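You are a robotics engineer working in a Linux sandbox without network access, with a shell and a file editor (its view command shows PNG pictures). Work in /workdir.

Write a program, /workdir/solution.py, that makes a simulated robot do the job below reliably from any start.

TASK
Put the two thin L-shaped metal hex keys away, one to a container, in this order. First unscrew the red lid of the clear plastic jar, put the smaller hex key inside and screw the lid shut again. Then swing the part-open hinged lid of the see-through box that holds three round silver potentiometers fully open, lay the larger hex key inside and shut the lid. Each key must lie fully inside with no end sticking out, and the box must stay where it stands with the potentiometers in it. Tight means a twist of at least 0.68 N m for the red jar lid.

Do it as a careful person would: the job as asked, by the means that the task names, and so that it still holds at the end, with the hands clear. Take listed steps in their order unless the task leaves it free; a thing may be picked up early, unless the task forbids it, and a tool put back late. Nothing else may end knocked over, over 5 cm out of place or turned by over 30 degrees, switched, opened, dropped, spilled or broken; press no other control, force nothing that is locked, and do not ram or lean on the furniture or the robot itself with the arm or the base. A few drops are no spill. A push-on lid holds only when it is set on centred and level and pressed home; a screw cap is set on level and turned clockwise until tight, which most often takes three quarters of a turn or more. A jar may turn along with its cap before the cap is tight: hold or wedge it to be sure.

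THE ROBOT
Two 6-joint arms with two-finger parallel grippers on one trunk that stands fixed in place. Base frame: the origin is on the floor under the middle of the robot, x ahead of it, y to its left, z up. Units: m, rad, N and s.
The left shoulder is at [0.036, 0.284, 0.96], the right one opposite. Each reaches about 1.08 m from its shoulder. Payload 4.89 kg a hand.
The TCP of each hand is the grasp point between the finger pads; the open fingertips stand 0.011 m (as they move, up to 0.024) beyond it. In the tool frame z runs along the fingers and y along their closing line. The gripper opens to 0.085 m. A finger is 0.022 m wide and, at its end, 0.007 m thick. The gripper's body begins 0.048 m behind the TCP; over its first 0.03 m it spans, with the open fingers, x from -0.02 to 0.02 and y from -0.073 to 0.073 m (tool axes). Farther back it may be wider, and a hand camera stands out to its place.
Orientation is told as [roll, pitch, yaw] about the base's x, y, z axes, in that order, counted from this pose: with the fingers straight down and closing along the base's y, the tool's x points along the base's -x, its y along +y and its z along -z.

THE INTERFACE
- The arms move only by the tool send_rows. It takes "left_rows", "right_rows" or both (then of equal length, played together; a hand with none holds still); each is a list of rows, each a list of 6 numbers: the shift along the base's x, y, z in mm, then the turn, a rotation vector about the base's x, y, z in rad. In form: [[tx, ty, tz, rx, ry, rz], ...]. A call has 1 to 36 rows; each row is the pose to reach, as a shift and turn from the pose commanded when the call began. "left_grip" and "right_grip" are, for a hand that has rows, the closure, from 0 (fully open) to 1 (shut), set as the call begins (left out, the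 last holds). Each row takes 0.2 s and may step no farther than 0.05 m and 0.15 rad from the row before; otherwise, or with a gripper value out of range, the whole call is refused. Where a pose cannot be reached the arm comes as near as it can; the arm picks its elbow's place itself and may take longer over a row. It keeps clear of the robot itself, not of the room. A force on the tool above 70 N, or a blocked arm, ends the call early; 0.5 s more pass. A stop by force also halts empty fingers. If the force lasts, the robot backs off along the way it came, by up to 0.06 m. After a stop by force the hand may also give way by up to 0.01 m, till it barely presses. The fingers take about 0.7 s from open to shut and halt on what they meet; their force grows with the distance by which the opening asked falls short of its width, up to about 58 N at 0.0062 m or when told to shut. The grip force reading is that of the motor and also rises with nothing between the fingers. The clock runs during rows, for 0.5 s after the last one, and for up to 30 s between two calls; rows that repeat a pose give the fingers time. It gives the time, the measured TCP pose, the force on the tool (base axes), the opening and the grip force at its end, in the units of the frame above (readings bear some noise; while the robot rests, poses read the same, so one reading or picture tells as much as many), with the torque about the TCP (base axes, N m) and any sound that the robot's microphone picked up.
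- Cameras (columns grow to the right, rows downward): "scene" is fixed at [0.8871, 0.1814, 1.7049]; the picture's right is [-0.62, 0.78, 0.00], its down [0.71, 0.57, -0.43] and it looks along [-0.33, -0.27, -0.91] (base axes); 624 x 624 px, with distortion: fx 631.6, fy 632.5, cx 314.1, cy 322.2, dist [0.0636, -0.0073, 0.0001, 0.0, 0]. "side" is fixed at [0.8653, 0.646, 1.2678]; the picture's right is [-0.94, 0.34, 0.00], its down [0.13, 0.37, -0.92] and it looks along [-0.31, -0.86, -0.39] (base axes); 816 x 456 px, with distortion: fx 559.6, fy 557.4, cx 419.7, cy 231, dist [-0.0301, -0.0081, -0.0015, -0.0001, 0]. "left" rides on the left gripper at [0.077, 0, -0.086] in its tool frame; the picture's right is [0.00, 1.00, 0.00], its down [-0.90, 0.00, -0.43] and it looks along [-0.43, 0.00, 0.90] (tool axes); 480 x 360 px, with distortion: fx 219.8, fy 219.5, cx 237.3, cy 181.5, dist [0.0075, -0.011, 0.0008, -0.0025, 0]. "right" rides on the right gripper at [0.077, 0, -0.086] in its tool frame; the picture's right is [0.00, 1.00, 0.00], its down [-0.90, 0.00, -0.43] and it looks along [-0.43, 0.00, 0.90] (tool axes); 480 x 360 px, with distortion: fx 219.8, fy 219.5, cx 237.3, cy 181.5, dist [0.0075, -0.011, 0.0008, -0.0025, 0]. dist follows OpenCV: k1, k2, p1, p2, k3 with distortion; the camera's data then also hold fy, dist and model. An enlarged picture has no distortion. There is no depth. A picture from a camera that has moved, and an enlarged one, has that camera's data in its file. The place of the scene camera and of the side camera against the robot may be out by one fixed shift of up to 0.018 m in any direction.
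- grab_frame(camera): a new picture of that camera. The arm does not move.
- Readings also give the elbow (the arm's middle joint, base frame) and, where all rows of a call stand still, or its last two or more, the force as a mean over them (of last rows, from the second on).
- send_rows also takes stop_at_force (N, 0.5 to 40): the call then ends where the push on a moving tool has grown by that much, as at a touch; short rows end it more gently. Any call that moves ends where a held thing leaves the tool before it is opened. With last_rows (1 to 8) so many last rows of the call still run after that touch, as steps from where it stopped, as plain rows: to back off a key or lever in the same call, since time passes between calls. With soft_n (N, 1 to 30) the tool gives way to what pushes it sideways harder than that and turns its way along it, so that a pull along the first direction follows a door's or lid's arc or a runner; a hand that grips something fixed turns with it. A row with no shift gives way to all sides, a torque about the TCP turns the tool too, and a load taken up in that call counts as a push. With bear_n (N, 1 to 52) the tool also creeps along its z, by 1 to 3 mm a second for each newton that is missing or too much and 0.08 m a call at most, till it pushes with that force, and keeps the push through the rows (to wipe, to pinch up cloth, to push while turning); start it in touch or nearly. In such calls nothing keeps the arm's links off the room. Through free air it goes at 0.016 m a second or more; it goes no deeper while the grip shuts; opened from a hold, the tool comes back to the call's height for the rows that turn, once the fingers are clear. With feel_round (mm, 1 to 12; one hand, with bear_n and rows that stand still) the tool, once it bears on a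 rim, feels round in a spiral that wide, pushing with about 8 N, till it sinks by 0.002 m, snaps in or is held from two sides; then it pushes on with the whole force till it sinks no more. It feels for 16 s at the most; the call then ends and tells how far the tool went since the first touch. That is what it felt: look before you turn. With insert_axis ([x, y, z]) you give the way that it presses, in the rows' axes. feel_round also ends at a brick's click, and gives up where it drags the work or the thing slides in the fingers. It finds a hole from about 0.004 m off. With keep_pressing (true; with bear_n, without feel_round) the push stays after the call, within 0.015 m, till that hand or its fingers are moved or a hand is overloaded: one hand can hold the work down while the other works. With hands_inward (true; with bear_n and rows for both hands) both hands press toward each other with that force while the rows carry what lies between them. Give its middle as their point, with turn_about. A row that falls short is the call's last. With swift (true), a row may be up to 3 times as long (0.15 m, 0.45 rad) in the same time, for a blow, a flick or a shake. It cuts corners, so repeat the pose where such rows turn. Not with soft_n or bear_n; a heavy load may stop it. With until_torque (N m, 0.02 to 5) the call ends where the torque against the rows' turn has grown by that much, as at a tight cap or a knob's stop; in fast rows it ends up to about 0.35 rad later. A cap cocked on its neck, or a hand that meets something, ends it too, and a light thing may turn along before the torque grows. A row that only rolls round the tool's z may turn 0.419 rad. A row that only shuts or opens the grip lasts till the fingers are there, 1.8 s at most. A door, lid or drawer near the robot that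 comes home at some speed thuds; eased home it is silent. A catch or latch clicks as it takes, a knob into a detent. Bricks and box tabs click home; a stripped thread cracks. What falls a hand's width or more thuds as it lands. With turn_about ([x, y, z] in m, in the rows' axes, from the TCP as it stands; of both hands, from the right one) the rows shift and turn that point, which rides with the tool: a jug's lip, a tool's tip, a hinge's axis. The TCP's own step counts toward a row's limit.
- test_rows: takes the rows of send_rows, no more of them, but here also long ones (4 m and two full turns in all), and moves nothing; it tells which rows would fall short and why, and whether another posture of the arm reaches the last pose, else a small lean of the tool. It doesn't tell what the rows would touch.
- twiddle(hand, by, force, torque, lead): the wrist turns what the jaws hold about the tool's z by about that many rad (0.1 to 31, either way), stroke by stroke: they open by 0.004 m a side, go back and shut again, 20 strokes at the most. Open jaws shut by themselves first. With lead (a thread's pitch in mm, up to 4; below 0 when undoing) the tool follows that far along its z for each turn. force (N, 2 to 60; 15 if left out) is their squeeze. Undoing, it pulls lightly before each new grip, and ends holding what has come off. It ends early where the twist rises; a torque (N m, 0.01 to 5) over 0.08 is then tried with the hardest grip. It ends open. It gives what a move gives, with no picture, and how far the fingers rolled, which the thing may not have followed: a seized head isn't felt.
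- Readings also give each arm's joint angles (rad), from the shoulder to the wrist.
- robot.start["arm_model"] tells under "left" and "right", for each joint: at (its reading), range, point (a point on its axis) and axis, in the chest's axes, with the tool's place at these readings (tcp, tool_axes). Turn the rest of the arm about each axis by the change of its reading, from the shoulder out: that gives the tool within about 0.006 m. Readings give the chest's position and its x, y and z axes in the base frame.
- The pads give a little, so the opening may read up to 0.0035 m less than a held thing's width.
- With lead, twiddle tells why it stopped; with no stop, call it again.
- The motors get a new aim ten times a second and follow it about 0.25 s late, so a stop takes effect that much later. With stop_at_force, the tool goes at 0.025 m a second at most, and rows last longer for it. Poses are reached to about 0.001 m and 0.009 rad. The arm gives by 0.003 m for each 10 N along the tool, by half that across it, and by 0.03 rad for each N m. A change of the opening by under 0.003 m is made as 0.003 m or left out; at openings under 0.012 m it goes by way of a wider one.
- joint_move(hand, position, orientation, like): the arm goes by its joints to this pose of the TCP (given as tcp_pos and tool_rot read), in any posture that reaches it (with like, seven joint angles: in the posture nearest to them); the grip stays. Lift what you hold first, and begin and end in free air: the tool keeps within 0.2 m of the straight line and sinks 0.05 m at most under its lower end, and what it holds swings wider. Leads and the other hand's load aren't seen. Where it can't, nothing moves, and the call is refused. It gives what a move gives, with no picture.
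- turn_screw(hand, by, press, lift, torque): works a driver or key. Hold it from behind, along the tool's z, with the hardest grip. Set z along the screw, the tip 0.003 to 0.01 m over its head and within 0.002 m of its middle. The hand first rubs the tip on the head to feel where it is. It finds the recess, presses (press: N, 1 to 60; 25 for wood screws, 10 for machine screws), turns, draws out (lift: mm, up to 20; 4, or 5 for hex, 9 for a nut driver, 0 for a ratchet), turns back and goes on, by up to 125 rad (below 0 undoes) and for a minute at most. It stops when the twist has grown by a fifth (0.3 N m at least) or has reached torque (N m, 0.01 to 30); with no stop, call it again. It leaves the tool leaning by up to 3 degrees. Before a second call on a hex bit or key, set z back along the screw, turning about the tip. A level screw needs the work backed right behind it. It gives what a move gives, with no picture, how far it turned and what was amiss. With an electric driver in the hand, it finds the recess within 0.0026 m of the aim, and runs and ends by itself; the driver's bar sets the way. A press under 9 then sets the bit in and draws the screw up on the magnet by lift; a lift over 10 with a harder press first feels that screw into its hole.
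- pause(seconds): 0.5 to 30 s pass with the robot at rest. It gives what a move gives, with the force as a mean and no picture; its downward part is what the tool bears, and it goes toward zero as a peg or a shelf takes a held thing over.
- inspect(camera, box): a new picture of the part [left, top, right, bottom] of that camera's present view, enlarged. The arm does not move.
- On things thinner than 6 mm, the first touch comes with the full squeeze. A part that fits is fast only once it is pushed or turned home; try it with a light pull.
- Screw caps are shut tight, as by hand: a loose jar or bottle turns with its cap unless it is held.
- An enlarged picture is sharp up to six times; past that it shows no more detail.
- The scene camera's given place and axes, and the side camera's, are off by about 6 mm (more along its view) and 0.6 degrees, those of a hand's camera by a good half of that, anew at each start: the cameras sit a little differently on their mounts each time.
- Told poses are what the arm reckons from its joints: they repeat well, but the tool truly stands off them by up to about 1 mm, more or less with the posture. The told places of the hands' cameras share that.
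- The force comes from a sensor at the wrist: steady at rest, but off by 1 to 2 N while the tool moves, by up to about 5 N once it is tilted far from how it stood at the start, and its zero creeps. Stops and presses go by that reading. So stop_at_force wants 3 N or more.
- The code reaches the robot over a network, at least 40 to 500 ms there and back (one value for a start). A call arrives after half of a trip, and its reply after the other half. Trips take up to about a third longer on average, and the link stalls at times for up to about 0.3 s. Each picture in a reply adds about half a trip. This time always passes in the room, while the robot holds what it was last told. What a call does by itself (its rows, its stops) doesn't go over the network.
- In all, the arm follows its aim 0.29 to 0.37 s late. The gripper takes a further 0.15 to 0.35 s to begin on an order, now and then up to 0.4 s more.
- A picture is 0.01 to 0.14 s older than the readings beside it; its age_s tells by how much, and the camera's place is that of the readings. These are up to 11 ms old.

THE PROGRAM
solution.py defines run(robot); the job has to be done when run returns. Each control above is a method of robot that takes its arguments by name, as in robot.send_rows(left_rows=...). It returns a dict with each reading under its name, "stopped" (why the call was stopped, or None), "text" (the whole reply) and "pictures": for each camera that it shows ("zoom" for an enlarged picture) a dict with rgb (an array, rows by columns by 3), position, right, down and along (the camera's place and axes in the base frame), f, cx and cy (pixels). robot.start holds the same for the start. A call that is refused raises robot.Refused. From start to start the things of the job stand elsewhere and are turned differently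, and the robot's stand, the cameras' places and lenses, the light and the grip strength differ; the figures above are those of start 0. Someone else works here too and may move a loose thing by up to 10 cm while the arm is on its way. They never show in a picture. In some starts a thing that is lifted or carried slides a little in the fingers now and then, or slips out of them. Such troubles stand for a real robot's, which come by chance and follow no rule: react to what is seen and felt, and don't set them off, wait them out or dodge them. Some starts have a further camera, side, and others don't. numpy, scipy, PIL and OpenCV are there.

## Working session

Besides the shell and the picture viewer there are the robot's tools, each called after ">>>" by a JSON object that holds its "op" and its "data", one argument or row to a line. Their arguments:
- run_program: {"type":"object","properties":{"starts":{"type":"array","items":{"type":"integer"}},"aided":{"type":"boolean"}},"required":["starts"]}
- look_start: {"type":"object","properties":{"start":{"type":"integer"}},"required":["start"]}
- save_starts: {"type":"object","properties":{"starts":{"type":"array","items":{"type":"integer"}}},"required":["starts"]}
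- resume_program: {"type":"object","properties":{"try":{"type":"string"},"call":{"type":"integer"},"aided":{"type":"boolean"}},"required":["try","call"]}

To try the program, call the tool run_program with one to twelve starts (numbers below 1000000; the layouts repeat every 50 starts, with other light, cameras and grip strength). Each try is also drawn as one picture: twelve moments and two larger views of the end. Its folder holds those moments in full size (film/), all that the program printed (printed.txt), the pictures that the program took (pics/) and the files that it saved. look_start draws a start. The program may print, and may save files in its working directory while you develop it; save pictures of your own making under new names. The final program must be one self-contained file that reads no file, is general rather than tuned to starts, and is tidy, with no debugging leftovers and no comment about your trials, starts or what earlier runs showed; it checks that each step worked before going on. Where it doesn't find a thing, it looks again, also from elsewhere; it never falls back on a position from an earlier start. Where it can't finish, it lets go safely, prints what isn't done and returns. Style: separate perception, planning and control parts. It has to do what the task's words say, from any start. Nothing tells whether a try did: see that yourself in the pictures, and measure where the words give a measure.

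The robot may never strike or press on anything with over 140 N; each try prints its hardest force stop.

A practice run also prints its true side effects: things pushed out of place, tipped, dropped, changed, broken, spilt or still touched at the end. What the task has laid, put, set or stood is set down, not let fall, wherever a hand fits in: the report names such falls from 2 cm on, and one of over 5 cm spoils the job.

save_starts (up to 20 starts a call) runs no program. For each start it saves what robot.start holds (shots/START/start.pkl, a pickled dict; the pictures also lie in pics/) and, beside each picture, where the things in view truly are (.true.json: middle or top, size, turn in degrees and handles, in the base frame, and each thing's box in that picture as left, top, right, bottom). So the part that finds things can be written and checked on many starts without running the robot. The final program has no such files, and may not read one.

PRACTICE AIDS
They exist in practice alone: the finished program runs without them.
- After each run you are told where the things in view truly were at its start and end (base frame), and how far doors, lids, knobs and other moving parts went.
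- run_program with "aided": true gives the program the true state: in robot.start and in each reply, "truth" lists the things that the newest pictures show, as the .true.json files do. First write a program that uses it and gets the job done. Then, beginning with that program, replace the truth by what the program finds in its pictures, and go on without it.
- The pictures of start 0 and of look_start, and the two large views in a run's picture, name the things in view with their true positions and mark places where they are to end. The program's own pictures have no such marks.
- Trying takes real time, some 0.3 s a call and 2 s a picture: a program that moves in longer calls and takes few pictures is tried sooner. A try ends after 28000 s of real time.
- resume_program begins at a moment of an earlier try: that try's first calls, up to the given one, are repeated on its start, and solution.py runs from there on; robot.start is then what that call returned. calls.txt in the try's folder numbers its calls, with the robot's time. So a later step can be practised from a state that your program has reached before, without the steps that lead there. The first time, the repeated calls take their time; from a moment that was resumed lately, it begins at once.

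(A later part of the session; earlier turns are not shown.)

>>> {"op": "run_program", "data": {
  "starts": [8,10,22,26,43,47,15,48,36,11,17,25],
  "aided": true
}}

```text
start 8: the program ran to its end; ended at 85 s after 43 calls; force stops 0; side effects: none; picture: runs/012_start8/film.png
truly, at the start (base frame, m): plastic jar middle [0.82, -0.22, 0.903], turned -90.0 degrees; small hex key middle [0.768, -0.347, 0.862], turned -31.0 degrees; clear box lid middle [0.831, -0.02, 0.922], turned to 49.7 degrees (shut 0.0, open 120.0); large hex key middle [0.895, 0.082, 0.862], turned 7.0 degrees; clear parts box middle [0.82, -0.02, 0.878], turned -90.0 degrees; red jar lid middle [0.82, -0.22, 0.94], turned -90.0 degrees
truly, at the end (base frame, m): plastic jar middle [0.82, -0.22, 0.903], turned -90.0 degrees; small hex key middle [0.768, -0.347, 0.862], turned -31.0 degrees; clear box lid middle [0.831, -0.02, 0.922], turned to 49.7 degrees (shut 0.0, open 120.0); large hex key middle [0.895, 0.082, 0.862], turned 7.0 degrees; clear parts box middle [0.82, -0.02, 0.878], turned -90.0 degrees; black bass bridge middle [0.396, 0.728, 0.915], turned -87.0 degrees; vice jaw middle [0.621, 0.37, 0.812], slid to -0.0 (shut 0.0, open 0.1); long bar clamp middle [0.586, 0.594, 0.8], turned -90.0 degrees; bass guitar body middle [0.555, 0.729, 0.893], turned -90.0 degrees
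truly, parts that move: clear box lid turns from 0 (shut) to 120 (open) degrees: 49.7 at the start, 49.7 to 49.7 on the way, 49.7 at the end; long clamp handle turns from -540 (shut) to 1440 (open) degrees: -100 at the start, -100 to -100 on the way, -100 at the end; long clamp head slides from -40 (shut) to 39 (open) mm: 0 at the start, 0 to 0 on the way, 0 at the end; long clamp jaw slides from -3 (shut) to 8 (open) mm: -0.5 at the start, -0.5 to -0.5 on the way, -0.5 at the end; vice jaw slides from 0 (shut) to 100 (open) mm: -0 at the start, -0 to -0 on the way, -0 at the end; tape hook slides from 0 (shut) to 45 (open) mm: -0 at the start, -0 to -0 on the way, -0 at the end; potentiometer shaft turns from 0 (shut) to 300 (open) degrees: -0 at the start, -0 to -0 on the way, -0 at the end; vice handle turns from 0 (shut) to 4500 (open) degrees: -0 at the start, -0 to -0 on the way, -0 at the end
0.02
left [0.45 0.45 1.2 ] [ 0.0003  0.     -0.0002] 0.002 None
0.02
right [ 0.45 -0.45  1.2 ] [ 0.      0.     -0.0004] 0.0 None
left [0.62 0.23 1.13] [-0.0007  0.0003  0.0006] 0.0059 None
left [ 0.62 -0.03  1.13] [ 0.0002 -0.0001 -0.0003] 0.0079 None
left [0.78 0.28 1.13] [0.0002 0.0001 0.0008] 0.0023 None
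left [0.7  0.03 1.13] [-0.0003 -0.0003 -0.0005] 0.0052 None
left [0.906 0.078 0.977] [0.0007 0.0003 0.    ] 0.0009 None
left [0.45 0.45 1.2 ] [-0.0002 -0.0002 -0.0003] 0.002 None
right [ 0.62 -0.33  1.13] [-0.0003 -0.0001  0.0008] 0.0037 None
right [ 0.62 -0.07  1.13] [-0.0001  0.0004 -0.0004] 0.005 None
right [ 0.78 -0.38  1.13] [ 0.0005 -0.0003  0.0003] 0.0064 None
right [ 0.7  -0.13  1.13] [-0.0001 -0.0001  0.    ] 0.0058 None
right [ 0.803 -0.343  0.972] [-0.0002  0.      0.    ] 0.0063 None
right [ 0.854 -0.211  1.079] [-0.0004 -0.0001 -0.0001] 0.0074 None
right [ 0.826 -0.017  1.012] [0.0002 0.0001 0.0003] 0.0053 None
right [0.808 0.013 1.008] [ 0.0006 -0.0003 -0.0004] 0.0054 None
right [ 0.45 -0.45  1.2 ] [-0.0002  0.     -0.0001] 0.0054 None

start 10: the program ran to its end; ended at 87 s after 43 calls; force stops 0; side effects: none; picture: runs/012_start10/film.png
truly, at the start (base frame, m): plastic jar middle [0.87, -0.17, 0.903], turned -90.0 degrees; small hex key middle [0.951, -0.012, 0.862], turned -152.0 degrees; clear box lid middle [0.881, 0.03, 0.922], turned to 49.7 degrees (shut 0.0, open 120.0); large hex key middle [0.943, 0.167, 0.862], turned -28.0 degrees; clear parts box middle [0.87, 0.03, 0.878], turned -90.0 degrees
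truly, at the end (base frame, m): plastic jar middle [0.87, -0.17, 0.903], turned -90.0 degrees; small hex key middle [0.951, -0.012, 0.862], turned -152.0 degrees; clear box lid middle [0.881, 0.03, 0.922], turned to 49.7 degrees (shut 0.0, open 120.0); large hex key middle [0.943, 0.167, 0.862], turned -28.0 degrees; clear parts box middle [0.87, 0.03, 0.878], turned -90.0 degrees; long clamp jaw middle [0.646, 0.63, 0.911], slid to -0.0005 (shut -0.003, open 0.008); vice jaw middle [0.671, 0.42, 0.812], slid to -0.0 (shut 0.0, open 0.1)
truly, parts that move: clear box lid turns from 0 (shut) to 120 (open) degrees: 49.7 at the start, 49.7 to 49.7 on the way, 49.7 at the end; long clamp handle turns from -540 (shut) to 1440 (open) degrees: -100 at the start, -100 to -100 on the way, -100 at the end; long clamp head slides from -40 (shut) to 39 (open) mm: 0 at the start, 0 to 0 on the way, 0 at the end; long clamp jaw slides from -3 (shut) to 8 (open) mm: -0.5 at the start, -0.5 to -0.5 on the way, -0.5 at the end; vice jaw slides from 0 (shut) to 100 (open) mm: -0 at the start, -0 to -0 on the way, -0 at the end; tape hook slides from 0 (shut) to 45 (open) mm: -0 at the start, -0 to -0 on the way, -0 at the end; potentiometer shaft turns from 0 (shut) to 300 (open) degrees: -0 at the start, -0 to -0 on the way, -0 at the end; potentiometer shaft turns from 0 (shut) to 300 (open) degrees: 0 at the start, 0 to 0 on the way, 0 at the end
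0.0197
left [0.45 0.45 1.2 ] [-0.0004 -0.0001 -0.0006] 0.0028 None
0.0197
right [ 0.45 -0.45  1.2 ] [-0.0001  0.      0.0005] 0.0 None
left [0.62 0.23 1.13] [0.0011 0.0006 0.0003] 0.0055 None
left [ 0.62 -0.03  1.13] [-0.0011 -0.0001 -0.0001] 0.0037 None
left [0.78 0.28 1.13] [0.0004 0.0003 0.    ] 0.0084 None
left [0.7  0.03 1.13] [ 0.0002 -0.0003 -0.0001] 0.0084 None
left [0.954 0.164 0.977] [-0.0001  0.0004  0.0009] 0.0059 None
left [0.876 0.027 1.012] [ 0.     -0.0003 -0.0004] 0.01 None
left [0.845 0.007 1.008] [-0.0003 -0.0001 -0.    ] 0.0087 None
left [0.45 0.45 1.2 ] [ 0.0003 -0.0008  0.0002] 0.0062 None
right [ 0.62 -0.33  1.13] [ 0.0003 -0.0007 -0.0006] 0.0049 None
right [ 0.62 -0.07  1.13] [-0.0003  0.0009  0.0004] 0.008 None
right [ 0.78 -0.38  1.13] [-0.0001 -0.0001 -0.0001] 0.0081 None
right [ 0.7  -0.13  1.13] [ 0.0001 -0.0008  0.0001] 0.0079 None
right [ 0.918 -0.014  1.012] [0.0001 0.0004 0.0002] 0.0058 None
right [ 0.877 -0.168  1.083] [-0.0002  0.0002 -0.0003] 0.0059 None
right [ 0.45 -0.45  1.2 ] [-0.0002  0.     -0.0002] 0.002 None

start 22: the program ran to its end; ended at 80 s after 42 calls; force stops 0; side effects: none; picture: runs/012_start22/film.png
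truly, at the start (base frame, m): plastic jar middle [0.87, -0.17, 0.903], turned -90.0 degrees; small hex key middle [0.935, 0.108, 0.862], turned 13.0 degrees; clear box lid middle [0.881, 0.03, 0.922], turned to 49.7 degrees (shut 0.0, open 120.0); large hex key middle [0.887, 0.175, 0.862], turned -138.0 degrees; clear parts box middle [0.87, 0.03, 0.878], turned -90.0 degrees; red jar lid middle [0.87, -0.17, 0.94], turned -90.0 degrees
truly, at the end (base frame, m): plastic jar middle [0.87, -0.17, 0.903], turned -90.0 degrees; small hex key middle [0.935, 0.108, 0.862], turned 13.0 degrees; clear box lid middle [0.881, 0.03, 0.922], turned to 49.7 degrees (shut 0.0, open 120.0); large hex key middle [0.887, 0.175, 0.862], turned -138.0 degrees; clear parts box middle [0.87, 0.03, 0.878], turned -90.0 degrees; long clamp head middle [0.661, 0.62, 0.947], slid to 0.0 (shut -0.04, open 0.039); long clamp jaw middle [0.646, 0.63, 0.911], slid to -0.0005 (shut -0.003, open 0.008); vice jaw middle [0.671, 0.42, 0.812], slid to -0.0 (shut 0.0, open 0.1)
truly, parts that move: clear box lid turns from 0 (shut) to 120 (open) degrees: 49.7 at the start, 49.7 to 49.7 on the way, 49.7 at the end; long clamp handle turns from -540 (shut) to 1440 (open) degrees: -100 at the start, -100 to -100 on the way, -100 at the end; long clamp head slides from -40 (shut) to 39 (open) mm: 0 at the start, 0 to 0 on the way, 0 at the end; long clamp jaw slides from -3 (shut) to 8 (open) mm: -0.5 at the start, -0.5 to -0.5 on the way, -0.5 at the end; vice jaw slides from 0 (shut) to 100 (open) mm: -0 at the start, -0 to -0 on the way, -0 at the end; tape hook slides from 0 (shut) to 45 (open) mm: -0 at the start, -0 to -0 on the way, -0 at the end; potentiometer shaft turns from 0 (shut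) to 300 (open) degrees: -0 at the start, -0 to -0 on the way, -0 at the end; potentiometer shaft turns from 0 (shut) to 300 (open) degrees: 0 at the start, 0 to 0 on the way, 0 at the end
0.0205
left [0.45 0.45 1.2 ] [-0.0001 -0.0003 -0.0002] 0.002 None
0.02
right [ 0.45 -0.45  1.2 ] [-0.0006  0.0004  0.0002] 0.002 None
left [0.62 0.23 1.13] [-0.0003  0.0002  0.    ] 0.002 None
left [ 0.62 -0.03  1.13] [-0.0001 -0.0002 -0.0002] 0.0057 None
left [0.78 0.28 1.13] [-0.0002  0.0002  0.0001] 0.006 None
left [0.7  0.03 1.13] [ 0.0006 -0.0001 -0.0003] 0.0035 None
left [0.94  0.138 0.973] [-0.0007  0.0007 -0.    ] 0.0064 None
left [0.898 0.172 0.977] [ 0.0006 -0.0007  0.0004] 0.0084 None
left [0.876 0.027 1.012] [-0.0002  0.0001  0.0002] 0.0035 None
left [0.845 0.007 1.008] [-0.0001  0.      0.0001] 0.0048 None
left [0.45 0.45 1.2 ] [-0.0004  0.0002 -0.0007] 0.0083 None
right [ 0.62 -0.33  1.13] [-0.0001 -0.0004  0.0004] 0.0043 None
right [ 0.62 -0.07  1.13] [ 0.0002  0.0002 -0.0006] 0.0037 None
right [ 0.78 -0.38  1.13] [-0.0002 -0.0006 -0.0001] 0.0066 None
right [ 0.7  -0.13  1.13] [0.0004 0.0005 0.    ] 0.0069 None
right [ 0.877 -0.168  1.083] [-0.0003 -0.0004  0.0001] 0.0063 None
right [ 0.45 -0.45  1.2 ] [ 0.0005  0.0004 -0.0002] 0.01 None

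start 26: the program ran to its end; ended at 77 s after 42 calls; force stops 0; side effects: none; picture: runs/012_start26/film.png
truly, at the start (base frame, m): plastic jar middle [0.77, -0.12, 0.903], turned -90.0 degrees; small hex key middle [0.871, -0.07, 0.862], turned -25.0 degrees; clear box lid middle [0.781, 0.08, 0.922], turned to 49.7 degrees (shut 0.0, open 120.0); large hex key middle [0.849, 0.169, 0.862], turned 168.0 degrees; clear parts box middle [0.77, 0.08, 0.878], turned -90.0 degrees; red jar lid middle [0.77, -0.12, 0.94], turned -90.0 degrees; tape hook middle [0.693, 0.402, 0.872], slid to -0.0 (shut 0.0, open 0.045); potentiometer shaft middle [0.773, 0.112, 0.887], turned to -0.0 degrees (shut 0.0, open 300.0); potentiometer shaft middle [0.773, 0.081, 0.887], turned to 0.0 degrees (shut 0.0, open 300.0); volume potentiometer middle [0.77, 0.112, 0.873], turned -90.0 degrees; small tape measure middle [0.715, 0.434, 0.873], turned -90.0 degrees; volume potentiometer middle [0.77, 0.08, 0.873], turned -82.0 degrees; potentiometer shaft middle [0.773, 0.05, 0.887], turned to -0.0 degrees (shut 0.0, open 300.0); volume potentiometer middle [0.77, 0.049, 0.873], turned -74.0 degrees; vice jaw middle [0.571, 0.47, 0.812], slid to -0.0 (shut 0.0, open 0.1)
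truly, at the end (base frame, m): plastic jar middle [0.77, -0.12, 0.903], turned -90.0 degrees; small hex key middle [0.871, -0.07, 0.862], turned -25.0 degrees; clear box lid middle [0.781, 0.08, 0.922], turned to 49.7 degrees (shut 0.0, open 120.0); large hex key middle [0.849, 0.169, 0.862], turned 168.0 degrees; clear parts box middle [0.77, 0.08, 0.878], turned -90.0 degrees; vice jaw middle [0.571, 0.47, 0.812], slid to -0.0 (shut 0.0, open 0.1); tape hook middle [0.693, 0.402, 0.872], slid to -0.0 (shut 0.0, open 0.045); small tape measure middle [0.715, 0.434, 0.873], turned -90.0 degrees; vice handle middle [0.57, 0.462, 0.767], turned to -0.0 degrees (shut 0.0, open 4500.0)
truly, parts that move: clear box lid turns from 0 (shut) to 120 (open) degrees: 49.7 at the start, 49.7 to 49.7 on the way, 49.7 at the end; tape hook slides from 0 (shut) to 45 (open) mm: -0 at the start, -0 to -0 on the way, -0 at the end; potentiometer shaft turns from 0 (shut) to 300 (open) degrees: -0 at the start, -0 to -0 on the way, -0 at the end; potentiometer shaft turns from 0 (shut) to 300 (open) degrees: 0 at the start, 0 to 0 on the way, 0 at the end; potentiometer shaft turns from 0 (shut) to 300 (open) degrees: -0 at the start, -0 to -0 on the way, -0 at the end; vice jaw slides from 0 (shut) to 100 (open) mm: -0 at the start, -0 to -0 on the way, -0 at the end; long clamp jaw slides from -3 (shut) to 8 (open) mm: -0.5 at the start, -0.5 to -0.5 on the way, -0.5 at the end; vice handle turns from 0 (shut) to 4500 (open) degrees: -0 at the start, -0 to -0 on the way, -0 at the end
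0.0202
left [0.45 0.45 1.2 ] [-0.0002  0.     -0.0001] 0.0028 None
0.0202
right [ 0.45 -0.45  1.2 ] [0.0001 0.0001 0.0003] 0.0 None
left [0.62 0.23 1.13] [-0.0006  0.0002  0.0006] 0.0068 None
left [ 0.62 -0.03  1.13] [-0.0001 -0.0002  0.0001] 0.0053 None
left [0.78 0.28 1.13] [0.0004 0.0009 0.0004] 0.0065 None
left [0.7  0.03 1.13] [-0.0004 -0.0003 -0.0003] 0.005 None
left [0.882 0.158 0.972] [ 0.     -0.0002 -0.0002] 0.0031 None
left [0.802 0.065 1.008] [0.0006 0.0001 0.0002] 0.0069 None
left [0.77  0.045 1.008] [-0.0001  0.      0.0003] 0.0035 None
left [0.45 0.45 1.2 ] [-0.0003 -0.0002 -0.0005] 0.0064 None
right [ 0.62 -0.33  1.13] [-0.0005 -0.0001  0.    ] 0.0037 None
right [ 0.62 -0.07  1.13] [ 0.0002  0.     -0.0002] 0.0057 None
right [ 0.78 -0.38  1.13] [ 0.     -0.0005  0.0001] 0.0033 None
right [ 0.7  -0.13  1.13] [0.0005 0.     0.0001] 0.0057 None
right [ 0.862 -0.087  0.976] [-0.0001  0.0002 -0.0004] 0.004 None
right [ 0.802 -0.106  1.079] [-0.0006  0.0007  0.0002] 0.0059 None
right [ 0.45 -0.45  1.2 ] [ 0.     -0.0004  0.0001] 0.0041 None

start 43: the program ran to its end; ended at 82 s after 42 calls; force stops 0; side effects: none; picture: runs/012_start43/film.png
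truly, at the start (base frame, m): plastic jar middle [0.77, -0.12, 0.903], turned -90.0 degrees; small hex key middle [0.634, 0.042, 0.862], turned -100.0 degrees; clear box lid middle [0.781, 0.08, 0.922], turned to 49.7 degrees (shut 0.0, open 120.0); large hex key middle [0.662, -0.011, 0.862], turned 87.0 degrees; clear parts box middle [0.77, 0.08, 0.878], turned -90.0 degrees; tape hook middle [0.693, 0.403, 0.872], slid to -0.0 (shut 0.0, open 0.045); small tape measure middle [0.715, 0.434, 0.873], turned -90.0 degrees; potentiometer shaft middle [0.773, 0.112, 0.887], turned to -0.0 degrees (shut 0.0, open 300.0); volume potentiometer middle [0.77, 0.112, 0.873], turned -90.0 degrees; potentiometer shaft middle [0.773, 0.081, 0.887], turned to 0.0 degrees (shut 0.0, open 300.0); red jar lid middle [0.77, -0.12, 0.94], turned -90.0 degrees; volume potentiometer middle [0.77, 0.081, 0.873], turned -82.0 degrees; potentiometer shaft middle [0.773, 0.05, 0.887], turned to -0.0 degrees (shut 0.0, open 300.0); vice jaw middle [0.571, 0.47, 0.812], slid to -0.0 (shut 0.0, open 0.1); volume potentiometer middle [0.77, 0.049, 0.873], turned -74.0 degrees; long clamp handle middle [0.553, 0.677, 1.015], turned to -100.0 degrees (shut -540.0, open 1440.0)
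truly, at the end (base frame, m): plastic jar middle [0.77, -0.12, 0.903], turned -90.0 degrees; small hex key middle [0.634, 0.042, 0.862], turned -100.0 degrees; clear box lid middle [0.781, 0.08, 0.922], turned to 49.7 degrees (shut 0.0, open 120.0); large hex key middle [0.662, -0.011, 0.862], turned 87.0 degrees; clear parts box middle [0.77, 0.08, 0.878], turned -90.0 degrees; long clamp handle middle [0.553, 0.677, 1.015], turned to -100.0 degrees (shut -540.0, open 1440.0); long clamp head middle [0.561, 0.67, 0.947], slid to 0.0 (shut -0.04, open 0.039); long clamp jaw middle [0.546, 0.681, 0.911], slid to -0.0005 (shut -0.003, open 0.008); vice jaw middle [0.571, 0.47, 0.812], slid to -0.0 (shut 0.0, open 0.1); tape hook middle [0.693, 0.403, 0.872], slid to -0.0 (shut 0.0, open 0.045); small tape measure middle [0.715, 0.434, 0.873], turned -90.0 degrees; vice handle middle [0.57, 0.462, 0.767], turned to -0.0 degrees (shut 0.0, open 4500.0)
truly, parts that move: clear box lid turns from 0 (shut) to 120 (open) degrees: 49.7 at the start, 49.7 to 49.7 on the way, 49.7 at the end; tape hook slides from 0 (shut) to 45 (open) mm: -0 at the start, -0 to -0 on the way, -0 at the end; potentiometer shaft turns from 0 (shut) to 300 (open) degrees: -0 at the start, -0 to -0 on the way, -0 at the end; potentiometer shaft turns from 0 (shut) to 300 (open) degrees: 0 at the start, 0 to 0 on the way, 0 at the end; potentiometer shaft turns from 0 (shut) to 300 (open) degrees: -0 at the start, -0 to -0 on the way, -0 at the end; vice jaw slides from 0 (shut) to 100 (open) mm: -0 at the start, -0 to -0 on the way, -0 at the end; long clamp handle turns from -540 (shut) to 1440 (open) degrees: -100 at the start, -100 to -100 on the way, -100 at the end; long clamp head slides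 from -40 (shut) to 39 (open) mm: 0 at the start, 0 to 0 on the way, 0 at the end
0.0195
left [0.45 0.45 1.2 ] [-0.0001 -0.0004 -0.0002] 0.0062 None
0.0195
right [ 0.45 -0.45  1.2 ] [ 0.0005 -0.0001 -0.0004] 0.002 None
left [0.62 0.23 1.13] [-0.0001  0.0006  0.0007] 0.007 None
left [ 0.62 -0.03  1.13] [ 0.0002  0.0001 -0.0005] 0.0064 None
left [0.78 0.28 1.13] [-0.0005  0.      0.0003] 0.0046 None
left [0.7  0.03 1.13] [ 0.0002 -0.0005 -0.0004] 0.0069 None
left [0.663 0.023 0.972] [0.0005 0.0004 0.0003] 0.0064 None
left [0.802 0.065 1.008] [-0.0002 -0.0001 -0.0003] 0.0043 None
left [0.77  0.045 1.008] [0.     0.0001 0.0006] 0.0052 None
left [0.45 0.45 1.2 ] [-0.0005 -0.0003 -0.0003] 0.0086 None
right [ 0.62 -0.33  1.13] [-0.0006  0.      0.0003] 0.0039 None
right [ 0.62 -0.07  1.13] [ 0.0007 -0.0002  0.    ] 0.0036 None
right [ 0.78 -0.38  1.13] [-0.0006  0.0002 -0.0001] 0.0031 None
right [ 0.7  -0.13  1.13] [ 0.0001  0.0003 -0.0005] 0.0063 None
right [0.691 0.009 0.972] [-0.0002  0.0001  0.    ] 0.0042 None
right [ 0.802 -0.106  1.079] [ 0.0002 -0.0004  0.0009] 0.0038 None
right [ 0.45 -0.45  1.2 ] [ 0.0002  0.0002 -0.0007] 0.0066 None

start 47: the program ran to its end; ended at 82 s after 43 calls; force stops 0; side effects: none; picture: runs/012_start47/film.png
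truly, at the start (base frame, m): plastic jar middle [0.82, -0.17, 0.903], turned -90.0 degrees; small hex key middle [0.806, 0.142, 0.862], turned -150.0 degrees; clear box lid middle [0.831, 0.03, 0.922], turned to 49.7 degrees (shut 0.0, open 120.0); large hex key middle [0.883, 0.141, 0.862], turned 117.0 degrees; clear parts box middle [0.82, 0.03, 0.878], turned -90.0 degrees; red jar lid middle [0.82, -0.17, 0.94], turned -90.0 degrees
truly, at the end (base frame, m): plastic jar middle [0.82, -0.17, 0.903], turned -90.0 degrees; small hex key middle [0.806, 0.142, 0.862], turned -150.0 degrees; clear box lid middle [0.831, 0.03, 0.922], turned to 49.7 degrees (shut 0.0, open 120.0); large hex key middle [0.883, 0.141, 0.862], turned 117.0 degrees; clear parts box middle [0.82, 0.03, 0.878], turned -90.0 degrees; long clamp handle middle [0.603, 0.627, 1.015], turned to -100.0 degrees (shut -540.0, open 1440.0); long clamp head middle [0.611, 0.62, 0.947], slid to 0.0 (shut -0.04, open 0.039); long clamp jaw middle [0.596, 0.63, 0.911], slid to -0.0005 (shut -0.003, open 0.008); vice jaw middle [0.621, 0.42, 0.812], slid to -0.0 (shut 0.0, open 0.1)
truly, parts that move: clear box lid turns from 0 (shut) to 120 (open) degrees: 49.7 at the start, 49.7 to 49.7 on the way, 49.7 at the end; long clamp handle turns from -540 (shut) to 1440 (open) degrees: -100 at the start, -100 to -100 on the way, -100 at the end; long clamp head slides from -40 (shut) to 39 (open) mm: 0 at the start, 0 to 0 on the way, 0 at the end; long clamp jaw slides from -3 (shut) to 8 (open) mm: -0.5 at the start, -0.5 to -0.5 on the way, -0.5 at the end; vice jaw slides from 0 (shut) to 100 (open) mm: -0 at the start, -0 to -0 on the way, -0 at the end; tape hook slides from 0 (shut) to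 45 (open) mm: -0 at the start, -0 to -0 on the way, -0 at the end; potentiometer shaft turns from 0 (shut) to 300 (open) degrees: -0 at the start, -0 to -0 on the way, -0 at the end; potentiometer shaft turns from 0 (shut) to 300 (open) degrees: 0 at the start, 0 to 0 on the way, 0 at the end
0.0201
left [0.45 0.45 1.2 ] [-0.0005  0.0006  0.    ] 0.002 None
0.0201
right [ 0.45 -0.45  1.2 ] [ 0.      0.0001 -0.0001] 0.0 None
left [0.62 0.23 1.13] [ 0.0003 -0.0001  0.    ] 0.0027 None
left [ 0.62 -0.03  1.13] [ 0.0001 -0.0005  0.    ] 0.0079 None
left [0.78 0.28 1.13] [-0.0005  0.0003 -0.0002] 0.0018 None
left [0.7  0.03 1.13] [0.0004 0.0003 0.    ] 0.0079 None
left [0.839 0.13  1.012] [-0.0001 -0.0003 -0.0001] 0.0079 None
left [0.894 0.137 0.977] [ 0.     -0.      0.0001] 0.0043 None
left [0.826 0.027 1.012] [ 0.0003  0.0003 -0.    ] 0.0042 None
left [ 0.808 -0.003  1.008] [0.0005 0.0001 0.0003] 0.002 None
left [0.45 0.45 1.2 ] [-0.0001 -0.0006 -0.0002] 0.003 None
right [ 0.62 -0.33  1.13] [-0.0002  0.0001  0.0002] 0.0031 None
right [ 0.62 -0.07  1.13] [ 0.0005 -0.0006  0.    ] 0.0041 None
right [ 0.78 -0.38  1.13] [-0.0001  0.0005  0.0001] 0.0032 None
right [ 0.7  -0.13  1.13] [-0.0006  0.      0.0001] 0.0003 None
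right [ 0.855 -0.171  1.079] [-0.0003 -0.0004  0.0003] 0.0054 None
right [ 0.45 -0.45  1.2 ] [ 0.0008  0.0002 -0.0009] 0.0045 None

start 15: the program ran to its end; ended at 81 s after 42 calls; force stops 0; side effects: none; picture: runs/012_start15/film.png
truly, at the start (base frame, m): plastic jar middle [0.82, -0.12, 0.903], turned -90.0 degrees; small hex key middle [0.894, 0.079, 0.862], turned 38.0 degrees; clear box lid middle [0.831, 0.08, 0.922], turned to 49.7 degrees (shut 0.0, open 120.0); large hex key middle [0.734, 0.243, 0.862], turned 5.0 degrees; clear parts box middle [0.82, 0.08, 0.878], turned -90.0 degrees; tape hook middle [0.743, 0.403, 0.872], slid to -0.0 (shut 0.0, open 0.045)
truly, at the end (base frame, m): plastic jar middle [0.82, -0.12, 0.903], turned -90.0 degrees; small hex key middle [0.894, 0.079, 0.862], turned 38.0 degrees; clear box lid middle [0.831, 0.08, 0.922], turned to 49.7 degrees (shut 0.0, open 120.0); large hex key middle [0.734, 0.243, 0.862], turned 5.0 degrees; clear parts box middle [0.82, 0.08, 0.878], turned -90.0 degrees; long clamp handle middle [0.603, 0.677, 1.015], turned to -100.0 degrees (shut -540.0, open 1440.0); long clamp head middle [0.611, 0.67, 0.947], slid to 0.0 (shut -0.04, open 0.039); long clamp jaw middle [0.596, 0.681, 0.911], slid to -0.0005 (shut -0.003, open 0.008); vice jaw middle [0.621, 0.47, 0.812], slid to -0.0 (shut 0.0, open 0.1); tape hook middle [0.743, 0.403, 0.872], slid to -0.0 (shut 0.0, open 0.045)
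truly, parts that move: clear box lid turns from 0 (shut) to 120 (open) degrees: 49.7 at the start, 49.7 to 49.7 on the way, 49.7 at the end; tape hook slides from 0 (shut) to 45 (open) mm: -0 at the start, -0 to -0 on the way, -0 at the end; long clamp handle turns from -540 (shut) to 1440 (open) degrees: -100 at the start, -100 to -100 on the way, -100 at the end; long clamp head slides from -40 (shut) to 39 (open) mm: 0 at the start, 0 to 0 on the way, 0 at the end; long clamp jaw slides from -3 (shut) to 8 (open) mm: -0.5 at the start, -0.5 to -0.5 on the way, -0.5 at the end; vice jaw slides from 0 (shut) to 100 (open) mm: -0 at the start, -0 to -0 on the way, -0 at the end; potentiometer shaft turns from 0 (shut) to 300 (open) degrees: -0 at the start, -0 to -0 on the way, -0 at the end; potentiometer shaft turns from 0 (shut) to 300 (open) degrees: 0 at the start, 0 to 0 on the way, 0 at the end
0.02
left [0.45 0.45 1.2 ] [0.     0.0002 0.0002] 0.0 None
0.02
right [ 0.45 -0.45  1.2 ] [ 0.0003  0.0002 -0.0002] 0.002 None
left [0.62 0.23 1.13] [-0.0003 -0.0001 -0.0003] 0.0034 None
left [ 0.62 -0.03  1.13] [0.0003 0.0004 0.0004] 0.0082 None
left [0.78 0.28 1.13] [-0.0005 -0.0002 -0.0003] 0.0062 None
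left [0.7  0.03 1.13] [ 0.0007 -0.0004  0.0001] 0.0057 None
left [0.89  0.068 1.016] [-0.0003  0.0002  0.    ] 0.0049 None
left [0.768 0.234 0.972] [-0.0001 -0.      0.    ] 0.0045 None
left [0.835 0.049 1.008] [-0.0005 -0.0004 -0.0002] 0.002 None
left [0.82  0.045 1.008] [0.0002 0.0001 0.0003] 0.0033 None
left [0.45 0.45 1.2 ] [0.0003 0.0001 0.0002] 0.0045 None
right [ 0.62 -0.33  1.13] [0.0001 0.0002 0.0001] 0.003 None
right [ 0.62 -0.07  1.13] [-0.0001  0.0002  0.0003] 0.0022 None
right [ 0.78 -0.38  1.13] [ 0.     -0.0008 -0.0004] 0.0033 None
right [ 0.7  -0.13  1.13] [ 0.      0.0001 -0.0002] 0.003 None
right [ 0.827 -0.117  1.083] [-0.0002 -0.0001  0.0003] 0.005 None
right [ 0.45 -0.45  1.2 ] [-0.0005  0.0004  0.    ] 0.0054 None

start 48: the program ran to its end; ended at 95 s after 43 calls; force stops 0; side effects: none; picture: runs/012_start48/film.png
truly, at the start (base frame, m): plastic jar middle [0.82, -0.17, 0.903], turned -90.0 degrees; small hex key middle [0.899, -0.152, 0.862], turned -12.0 degrees; clear box lid middle [0.831, 0.03, 0.922], turned to 49.7 degrees (shut 0.0, open 120.0); large hex key middle [0.803, 0.135, 0.862], turned -82.0 degrees; clear parts box middle [0.82, 0.03, 0.878], turned -90.0 degrees; tape hook middle [0.743, 0.352, 0.872], slid to -0.0 (shut 0.0, open 0.045); small tape measure middle [0.765, 0.384, 0.873], turned -90.0 degrees; vice jaw middle [0.621, 0.42, 0.812], slid to -0.0 (shut 0.0, open 0.1); potentiometer shaft middle [0.823, 0.062, 0.887], turned to -0.0 degrees (shut 0.0, open 300.0)
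truly, at the end (base frame, m): plastic jar middle [0.82, -0.17, 0.903], turned -90.0 degrees; small hex key middle [0.899, -0.152, 0.862], turned -12.0 degrees; clear box lid middle [0.831, 0.03, 0.922], turned to 49.7 degrees (shut 0.0, open 120.0); large hex key middle [0.803, 0.135, 0.862], turned -82.0 degrees; clear parts box middle [0.82, 0.03, 0.878], turned -90.0 degrees; long clamp jaw middle [0.596, 0.63, 0.911], slid to -0.0005 (shut -0.003, open 0.008); vice jaw middle [0.621, 0.42, 0.812], slid to -0.0 (shut 0.0, open 0.1); long bass pickup middle [0.448, 0.816, 0.929], turned -90.0 degrees; black bass bridge middle [0.396, 0.778, 0.915], turned -87.0 degrees; tape hook middle [0.743, 0.352, 0.872], slid to -0.0 (shut 0.0, open 0.045)
truly, parts that move: clear box lid turns from 0 (shut) to 120 (open) degrees: 49.7 at the start, 49.7 to 49.7 on the way, 49.7 at the end; tape hook slides from 0 (shut) to 45 (open) mm: -0 at the start, -0 to -0 on the way, -0 at the end; vice jaw slides from 0 (shut) to 100 (open) mm: -0 at the start, -0 to -0 on the way, -0 at the end; potentiometer shaft turns from 0 (shut) to 300 (open) degrees: -0 at the start, -0 to -0 on the way, -0 at the end; long clamp head slides from -40 (shut) to 39 (open) mm: 0 at the start, 0 to 0 on the way, 0 at the end; long clamp jaw slides from -3 (shut) to 8 (open) mm: -0.5 at the start, -0.5 to -0.5 on the way, -0.5 at the end; potentiometer shaft turns from 0 (shut) to 300 (open) degrees: -0 at the start, -0 to -0 on the way, -0 at the end; potentiometer shaft turns from 0 (shut) to 300 (open) degrees: 0 at the start, 0 to 0 on the way, 0 at the end
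0.0196
left [0.45 0.45 1.2 ] [ 0.0001 -0.0002 -0.0003] 0.0 None
0.02
right [ 0.45 -0.45  1.2 ] [-0.0005 -0.0002  0.0001] 0.0 None
left [0.62 0.23 1.13] [-0.0002 -0.      0.0007] 0.002 None
left [ 0.62 -0.03  1.13] [0.0003 0.0001 0.    ] 0.0029 None
left [0.78 0.28 1.13] [-0.0002  0.0004 -0.0006] 0.0056 None
left [0.7  0.03 1.13] [0.0001 0.0001 0.0003] 0.004 None
left [0.836 0.122 1.012] [-0.0004  0.0004 -0.0001] 0.0041 None
left [0.826 0.027 1.012] [ 0.0001 -0.0001 -0.0001] 0.0037 None
left [ 0.808 -0.003  1.008] [-0.0002 -0.0003  0.0006] 0.0037 None
left [0.45 0.45 1.2 ] [ 0.0004 -0.0005 -0.0008] 0.0045 None
right [ 0.62 -0.33  1.13] [ 0.0003  0.     -0.0001] 0.002 None
right [ 0.62 -0.07  1.13] [-0.0003  0.0003  0.0005] 0.004 None
right [ 0.78 -0.38  1.13] [ 0.0007 -0.0002 -0.0002] 0.0055 None
right [ 0.7  -0.13  1.13] [-0.0005 -0.0004  0.    ] 0.0036 None
right [ 0.895 -0.185  1.012] [-0.      0.0002  0.    ] 0.0072 None
right [ 0.855 -0.171  1.079] [0.0001 0.0003 0.0001] 0.0053 None
right [ 0.45 -0.45  1.2 ] [ 0.0001  0.0001 -0.0001] 0.0057 None

start 36: the program ran to its end; ended at 96 s after 42 calls; force stops 0; side effects: none; picture: runs/012_start36/film.png
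truly, at the start (base frame, m): plastic jar middle [0.77, -0.17, 0.903], turned -90.0 degrees; small hex key middle [0.854, -0.043, 0.862], turned 0.0 degrees; clear box lid middle [0.781, 0.03, 0.922], turned to 49.7 degrees (shut 0.0, open 120.0); large hex key middle [0.679, -0.03, 0.862], turned -127.0 degrees; clear parts box middle [0.77, 0.03, 0.878], turned -90.0 degrees; tape hook middle [0.693, 0.352, 0.872], slid to -0.0 (shut 0.0, open 0.045); small tape measure middle [0.715, 0.384, 0.873], turned -90.0 degrees; potentiometer shaft middle [0.773, 0.062, 0.887], turned to -0.0 degrees (shut 0.0, open 300.0); volume potentiometer middle [0.77, 0.062, 0.873], turned -90.0 degrees; potentiometer shaft middle [0.773, 0.031, 0.887], turned to 0.0 degrees (shut 0.0, open 300.0); volume potentiometer middle [0.77, 0.03, 0.873], turned -82.0 degrees; potentiometer shaft middle [0.773, 0.0, 0.887], turned to -0.0 degrees (shut 0.0, open 300.0); vice jaw middle [0.571, 0.42, 0.812], slid to -0.0 (shut 0.0, open 0.1); volume potentiometer middle [0.77, -0.001, 0.873], turned -74.0 degrees
truly, at the end (base frame, m): plastic jar middle [0.77, -0.17, 0.903], turned -90.0 degrees; small hex key middle [0.854, -0.043, 0.862], turned 0.0 degrees; clear box lid middle [0.781, 0.03, 0.922], turned to 49.7 degrees (shut 0.0, open 120.0); large hex key middle [0.679, -0.03, 0.862], turned -127.0 degrees; clear parts box middle [0.77, 0.03, 0.878], turned -90.0 degrees; vice jaw middle [0.571, 0.42, 0.812], slid to -0.0 (shut 0.0, open 0.1); black bass bridge middle [0.346, 0.778, 0.915], turned -87.0 degrees
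truly, parts that move: clear box lid turns from 0 (shut) to 120 (open) degrees: 49.7 at the start, 49.7 to 49.7 on the way, 49.7 at the end; tape hook slides from 0 (shut) to 45 (open) mm: -0 at the start, -0 to -0 on the way, -0 at the end; potentiometer shaft turns from 0 (shut) to 300 (open) degrees: -0 at the start, -0 to -0 on the way, -0 at the end; potentiometer shaft turns from 0 (shut) to 300 (open) degrees: 0 at the start, 0 to 0 on the way, 0 at the end; potentiometer shaft turns from 0 (shut) to 300 (open) degrees: -0 at the start, -0 to -0 on the way, -0 at the end; vice jaw slides from 0 (shut) to 100 (open) mm: -0 at the start, -0 to -0 on the way, -0 at the end; long clamp jaw slides from -3 (shut) to 8 (open) mm: -0.5 at the start, -0.5 to -0.5 on the way, -0.5 at the end; tester switch turns from -12 (shut) to 12 (open) degrees: -12 at the start, -12 to -12 on the way, -12 at the end
0.0205
left [0.45 0.45 1.2 ] [-0.0003 -0.0006  0.0003] 0.002 None
0.0205
right [ 0.45 -0.45  1.2 ] [-0.0003  0.0002 -0.0002] 0.002 None
left [0.62 0.23 1.13] [0.0002 0.0009 0.0001] 0.0052 None
left [ 0.62 -0.03  1.13] [ 0.     -0.0005 -0.0005] 0.0053 None
left [0.78 0.28 1.13] [-0.0006  0.0002 -0.0002] 0.005 None
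left [0.7  0.03 1.13] [ 0.0003 -0.0001  0.0002] 0.0036 None
left [0.801 0.013 1.008] [ 0.0001  0.0001 -0.0001] 0.0034 None
left [ 0.77  -0.005  1.008] [-0.0001 -0.0002  0.0004] 0.0048 None
left [0.45 0.45 1.2 ] [-0.0004 -0.0003  0.    ] 0.0058 None
right [ 0.62 -0.33  1.13] [ 0.0001 -0.0001 -0.0001] 0.004 None
right [ 0.62 -0.07  1.13] [ 0.0002 -0.0004  0.0003] 0.0037 None
right [ 0.78 -0.38  1.13] [-0.0001  0.      0.0002] 0.005 None
right [ 0.7  -0.13  1.13] [0.0003 0.0001 0.0001] 0.0043 None
right [ 0.857 -0.042  1.016] [-0.0003 -0.0002 -0.0001] 0.0051 None
right [ 0.713 -0.023  0.972] [ 0.0002 -0.     -0.0003] 0.0047 None
right [ 0.803 -0.158  1.079] [-0.0006 -0.      0.0004] 0.0071 None
right [ 0.45 -0.45  1.2 ] [ 0.0003  0.0001 -0.0003] 0.0136 None

start 11: the program ran to its end; ended at 80 s after 42 calls; force stops 0; side effects: none; picture: runs/012_start11/film.png
truly, at the start (base frame, m): plastic jar middle [0.77, -0.22, 0.903], turned -90.0 degrees; small hex key middle [0.649, -0.104, 0.862], turned -69.0 degrees; clear box lid middle [0.781, -0.02, 0.922], turned to 49.7 degrees (shut 0.0, open 120.0); large hex key middle [0.628, 0.145, 0.862], turned 41.0 degrees; clear parts box middle [0.77, -0.02, 0.878], turned -90.0 degrees; red jar lid middle [0.77, -0.22, 0.94], turned -90.0 degrees; potentiometer shaft middle [0.773, -0.05, 0.887], turned to -0.0 degrees (shut 0.0, open 300.0); router switch middle [0.936, -0.13, 0.989], turned to -12.0 degrees (shut -12.0, open 12.0); volume potentiometer middle [0.77, -0.051, 0.873], turned -74.0 degrees
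truly, at the end (base frame, m): plastic jar middle [0.77, -0.22, 0.903], turned -90.0 degrees; small hex key middle [0.649, -0.104, 0.862], turned -69.0 degrees; clear box lid middle [0.781, -0.02, 0.922], turned to 49.7 degrees (shut 0.0, open 120.0); large hex key middle [0.628, 0.145, 0.862], turned 41.0 degrees; clear parts box middle [0.77, -0.02, 0.878], turned -90.0 degrees; long clamp handle middle [0.553, 0.577, 1.015], turned to -100.0 degrees (shut -540.0, open 1440.0); long clamp head middle [0.561, 0.57, 0.947], slid to 0.0 (shut -0.04, open 0.039); long clamp jaw middle [0.546, 0.58, 0.911], slid to -0.0005 (shut -0.003, open 0.008); vice jaw middle [0.571, 0.37, 0.812], slid to -0.0 (shut 0.0, open 0.1); black bass bridge middle [0.346, 0.728, 0.915], turned -87.0 degrees; long bar clamp middle [0.536, 0.594, 0.8], turned -90.0 degrees; oak routing template middle [0.497, 0.768, 0.912], turned -90.0 degrees; bass guitar body middle [0.505, 0.729, 0.893], turned -90.0 degrees; tape hook middle [0.693, 0.302, 0.872], slid to -0.0 (shut 0.0, open 0.045); small tape measure middle [0.715, 0.334, 0.873], turned -90.0 degrees
truly, parts that move: clear box lid turns from 0 (shut) to 120 (open) degrees: 49.7 at the start, 49.7 to 49.7 on the way, 49.7 at the end; potentiometer shaft turns from 0 (shut) to 300 (open) degrees: -0 at the start, -0 to -0 on the way, -0 at the end; router switch turns from -12 (shut) to 12 (open) degrees: -12 at the start, -12 to -12 on the way, -12 at the end; long clamp handle turns from -540 (shut) to 1440 (open) degrees: -100 at the start, -100 to -100 on the way, -100 at the end; long clamp head slides from -40 (shut) to 39 (open) mm: 0 at the start, 0 to 0 on the way, 0 at the end; long clamp jaw slides from -3 (shut) to 8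 (open) mm: -0.5 at the start, -0.5 to -0.5 on the way, -0.5 at the end; vice jaw slides from 0 (shut) to 100 (open) mm: -0 at the start, -0 to -0 on the way, -0 at the end; tape hook slides from 0 (shut) to 45 (open) mm: -0 at the start, -0 to -0 on the way, -0 at the end
0.0201
left [0.45 0.45 1.2 ] [-0.0003 -0.0001 -0.0006] 0.002 None
0.0195
right [ 0.45 -0.45  1.2 ] [-0.0001  0.0002 -0.0003] 0.0 None
left [0.62 0.23 1.13] [0.     0.0001 0.0004] 0.0034 None
left [ 0.62 -0.03  1.13] [0.0002 0.0004 0.0001] 0.0032 None
left [0.78 0.28 1.13] [0.0006 0.0001 0.0002] 0.0045 None
left [0.7  0.03 1.13] [-0.0008 -0.0001 -0.0002] 0.006 None
left [0.66  0.13  0.972] [ 0.0008 -0.0001  0.0002] 0.0069 None
left [0.45 0.45 1.2 ] [-0.001  -0.0004 -0.0002] 0.0054 None
right [ 0.62 -0.33  1.13] [ 0.0001 -0.0003  0.0007] 0.0027 None
right [ 0.62 -0.07  1.13] [ 0.0004  0.0003 -0.0003] 0.0072 None
right [ 0.78 -0.38  1.13] [-0.0004 -0.0004 -0.0003] 0.007 None
right [ 0.7  -0.13  1.13] [ 0.     -0.0005  0.0007] 0.0017 None
right [ 0.68  -0.087  0.972] [ 0.0003  0.0008 -0.0005] 0.0047 None
right [ 0.804 -0.211  1.079] [-0.0002  0.      0.0002] 0.0052 None
right [ 0.8   -0.003  1.008] [ 0.0001 -0.0001 -0.0008] 0.0057 None
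right [0.77  0.015 1.008] [-0.0003 -0.      0.0006] 0.0094 None
right [ 0.45 -0.45  1.2 ] [-0.0002  0.0003 -0.0001] 0.0041 None

start 17: the program ran to its end; ended at 94 s after 43 calls; force stops 0; side effects: none; picture: runs/012_start17/film.png
truly, at the start (base frame, m): plastic jar middle [0.82, -0.17, 0.903], turned -90.0 degrees; small hex key middle [0.923, -0.14, 0.862], turned 105.0 degrees; clear box lid middle [0.831, 0.03, 0.922], turned to 49.7 degrees (shut 0.0, open 120.0); large hex key middle [0.823, 0.233, 0.862], turned 83.0 degrees; clear parts box middle [0.82, 0.03, 0.878], turned -90.0 degrees; red jar lid middle [0.82, -0.17, 0.94], turned -90.0 degrees
truly, at the end (base frame, m): plastic jar middle [0.82, -0.17, 0.903], turned -90.0 degrees; small hex key middle [0.923, -0.14, 0.862], turned 105.0 degrees; clear box lid middle [0.831, 0.03, 0.922], turned to 49.7 degrees (shut 0.0, open 120.0); large hex key middle [0.823, 0.233, 0.862], turned 83.0 degrees; clear parts box middle [0.82, 0.03, 0.878], turned -90.0 degrees; vice jaw middle [0.621, 0.42, 0.812], slid to -0.0 (shut 0.0, open 0.1)
truly, parts that move: clear box lid turns from 0 (shut) to 120 (open) degrees: 49.7 at the start, 49.7 to 49.7 on the way, 49.7 at the end; long clamp handle turns from -540 (shut) to 1440 (open) degrees: -100 at the start, -100 to -100 on the way, -100 at the end; long clamp head slides from -40 (shut) to 39 (open) mm: 0 at the start, 0 to 0 on the way, 0 at the end; long clamp jaw slides from -3 (shut) to 8 (open) mm: -0.5 at the start, -0.5 to -0.5 on the way, -0.5 at the end; vice jaw slides from 0 (shut) to 100 (open) mm: -0 at the start, -0 to -0 on the way, -0 at the end; tape hook slides from 0 (shut) to 45 (open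) mm: -0 at the start, -0 to -0 on the way, -0 at the end; potentiometer shaft turns from 0 (shut) to 300 (open) degrees: -0 at the start, -0 to -0 on the way, -0 at the end; potentiometer shaft turns from 0 (shut) to 300 (open) degrees: 0 at the start, 0 to 0 on the way, 0 at the end
0.0204
left [0.45 0.45 1.2 ] [ 0.0003  0.     -0.0007] 0.002 None
0.0197
right [ 0.45 -0.45  1.2 ] [0.0003 0.0004 0.0002] 0.0 None
left [0.62 0.23 1.13] [-0.0006 -0.0002  0.0003] 0.0032 None
left [ 0.62 -0.03  1.13] [ 0.0001  0.0003 -0.0001] 0.0039 None
left [0.78 0.28 1.13] [ 0.0004 -0.0001  0.0005] 0.0029 None
left [0.7  0.03 1.13] [-0.0004  0.0007 -0.0001] 0.002 None
left [ 0.898 -0.109  0.97 ] [ 0.0003 -0.001  -0.0006] 0.0019 None
left [0.857 0.225 0.972] [0.0001 0.0005 0.0003] 0.0054 None
left [0.826 0.027 1.012] [-0.0003  0.0001 -0.0003] 0.0065 None
left [ 0.808 -0.003  1.008] [-0. -0.  0.] 0.005 None
left [0.45 0.45 1.2 ] [ 0.0005 -0.0002  0.0002] 0.005 None
right [ 0.62 -0.33  1.13] [-0.0001  0.     -0.0001] 0.006 None
right [ 0.62 -0.07  1.13] [0.     0.0002 0.0003] 0.0059 None
right [ 0.78 -0.38  1.13] [ 0.     -0.0006  0.0002] 0.0064 None
right [ 0.7  -0.13  1.13] [ 0.0003  0.0005 -0.0005] 0.003 None
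right [ 0.855 -0.171  1.079] [-0.0007 -0.0001  0.0002] 0.0077 None
right [ 0.45 -0.45  1.2 ] [ 0.0004 -0.0005 -0.0004] 0.005 None

start 25: the program ran to its end; ended at 88 s after 42 calls; force stops 0; side effects: none; picture: runs/012_start25/film.png
truly, at the start (base frame, m): plastic jar middle [0.77, -0.22, 0.903], turned -90.0 degrees; small hex key middle [0.799, -0.304, 0.862], turned -51.0 degrees; clear box lid middle [0.781, -0.02, 0.922], turned to 49.7 degrees (shut 0.0, open 120.0); large hex key middle [0.721, 0.153, 0.862], turned -25.0 degrees; clear parts box middle [0.77, -0.02, 0.878], turned -90.0 degrees
truly, at the end (base frame, m): plastic jar middle [0.77, -0.22, 0.903], turned -90.0 degrees; small hex key middle [0.799, -0.304, 0.862], turned -51.0 degrees; clear box lid middle [0.781, -0.02, 0.922], turned to 49.7 degrees (shut 0.0, open 120.0); large hex key middle [0.721, 0.153, 0.862], turned -25.0 degrees; clear parts box middle [0.77, -0.02, 0.878], turned -90.0 degrees; long clamp handle middle [0.553, 0.577, 1.015], turned to -100.0 degrees (shut -540.0, open 1440.0); long clamp head middle [0.561, 0.57, 0.947], slid to 0.0 (shut -0.04, open 0.039); long clamp jaw middle [0.546, 0.58, 0.911], slid to -0.0005 (shut -0.003, open 0.008); long bass pickup middle [0.398, 0.766, 0.929], turned -90.0 degrees; black bass bridge middle [0.346, 0.728, 0.915], turned -87.0 degrees; vice jaw middle [0.571, 0.37, 0.812], slid to -0.0 (shut 0.0, open 0.1); long bar clamp middle [0.536, 0.594, 0.8], turned -90.0 degrees; oak routing template middle [0.497, 0.768, 0.912], turned -90.0 degrees; bass guitar body middle [0.505, 0.729, 0.893], turned -90.0 degrees; tape hook middle [0.693, 0.302, 0.872], slid to -0.0 (shut 0.0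, open 0.045); small tape measure middle [0.715, 0.334, 0.873], turned -90.0 degrees
truly, parts that move: clear box lid turns from 0 (shut) to 120 (open) degrees: 49.7 at the start, 49.7 to 49.7 on the way, 49.7 at the end; long clamp handle turns from -540 (shut) to 1440 (open) degrees: -100 at the start, -100 to -100 on the way, -100 at the end; long clamp head slides from -40 (shut) to 39 (open) mm: 0 at the start, 0 to 0 on the way, 0 at the end; long clamp jaw slides from -3 (shut) to 8 (open) mm: -0.5 at the start, -0.5 to -0.5 on the way, -0.5 at the end; vice jaw slides from 0 (shut) to 100 (open) mm: -0 at the start, -0 to -0 on the way, -0 at the end; tape hook slides from 0 (shut) to 45 (open) mm: -0 at the start, -0 to -0 on the way, -0 at the end; potentiometer shaft turns from 0 (shut) to 300 (open) degrees: -0 at the start, -0 to -0 on the way, -0 at the end; potentiometer shaft turns from 0 (shut) to 300 (open) degrees: 0 at the start, 0 to 0 on the way, 0 at the end
0.02
left [0.45 0.45 1.2 ] [-0.0003  0.0003  0.0003] 0.0028 None
0.0203
right [ 0.45 -0.45  1.2 ] [0.0001 0.     0.0001] 0.002 None
left [0.62 0.23 1.13] [ 0.0003 -0.0004  0.0001] 0.0035 None
left [ 0.62 -0.03  1.13] [-0.0006  0.     -0.0002] 0.0057 None
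left [0.78 0.28 1.13] [ 0.0008  0.0006 -0.0006] 0.0038 None
left [0.7  0.03 1.13] [-0.0004 -0.0001  0.0007] 0.0026 None
left [0.753 0.14  0.972] [ 0.0002  0.     -0.0005] 0.0092 None
left [0.45 0.45 1.2 ] [-0.0008 -0.0008  0.0002] 0.0073 None
right [ 0.62 -0.33  1.13] [-0.0002  0.      0.0003] 0.0027 None
right [ 0.62 -0.07  1.13] [ 0.0003 -0.0004 -0.0006] 0.0067 None
right [ 0.78 -0.38  1.13] [-0.0001  0.0003 -0.0001] 0.0077 None
right [ 0.7  -0.13  1.13] [-0.0003 -0.0001  0.0003] 0.0024 None
right [ 0.833 -0.311  0.972] [-0.0001  0.0002  0.0005] 0.0032 None
right [ 0.804 -0.211  1.079] [ 0.0001 -0.0004 -0.0003] 0.0039 None
right [ 0.8   -0.003  1.008] [ 0.0002  0.0004 -0.0002] 0.0045 None
right [0.77  0.015 1.008] [ 0.0003 -0.0002  0.0001] 0.002 None
right [ 0.45 -0.45  1.2 ] [-0.0008  0.0003 -0.0002] 0.0036 None
```

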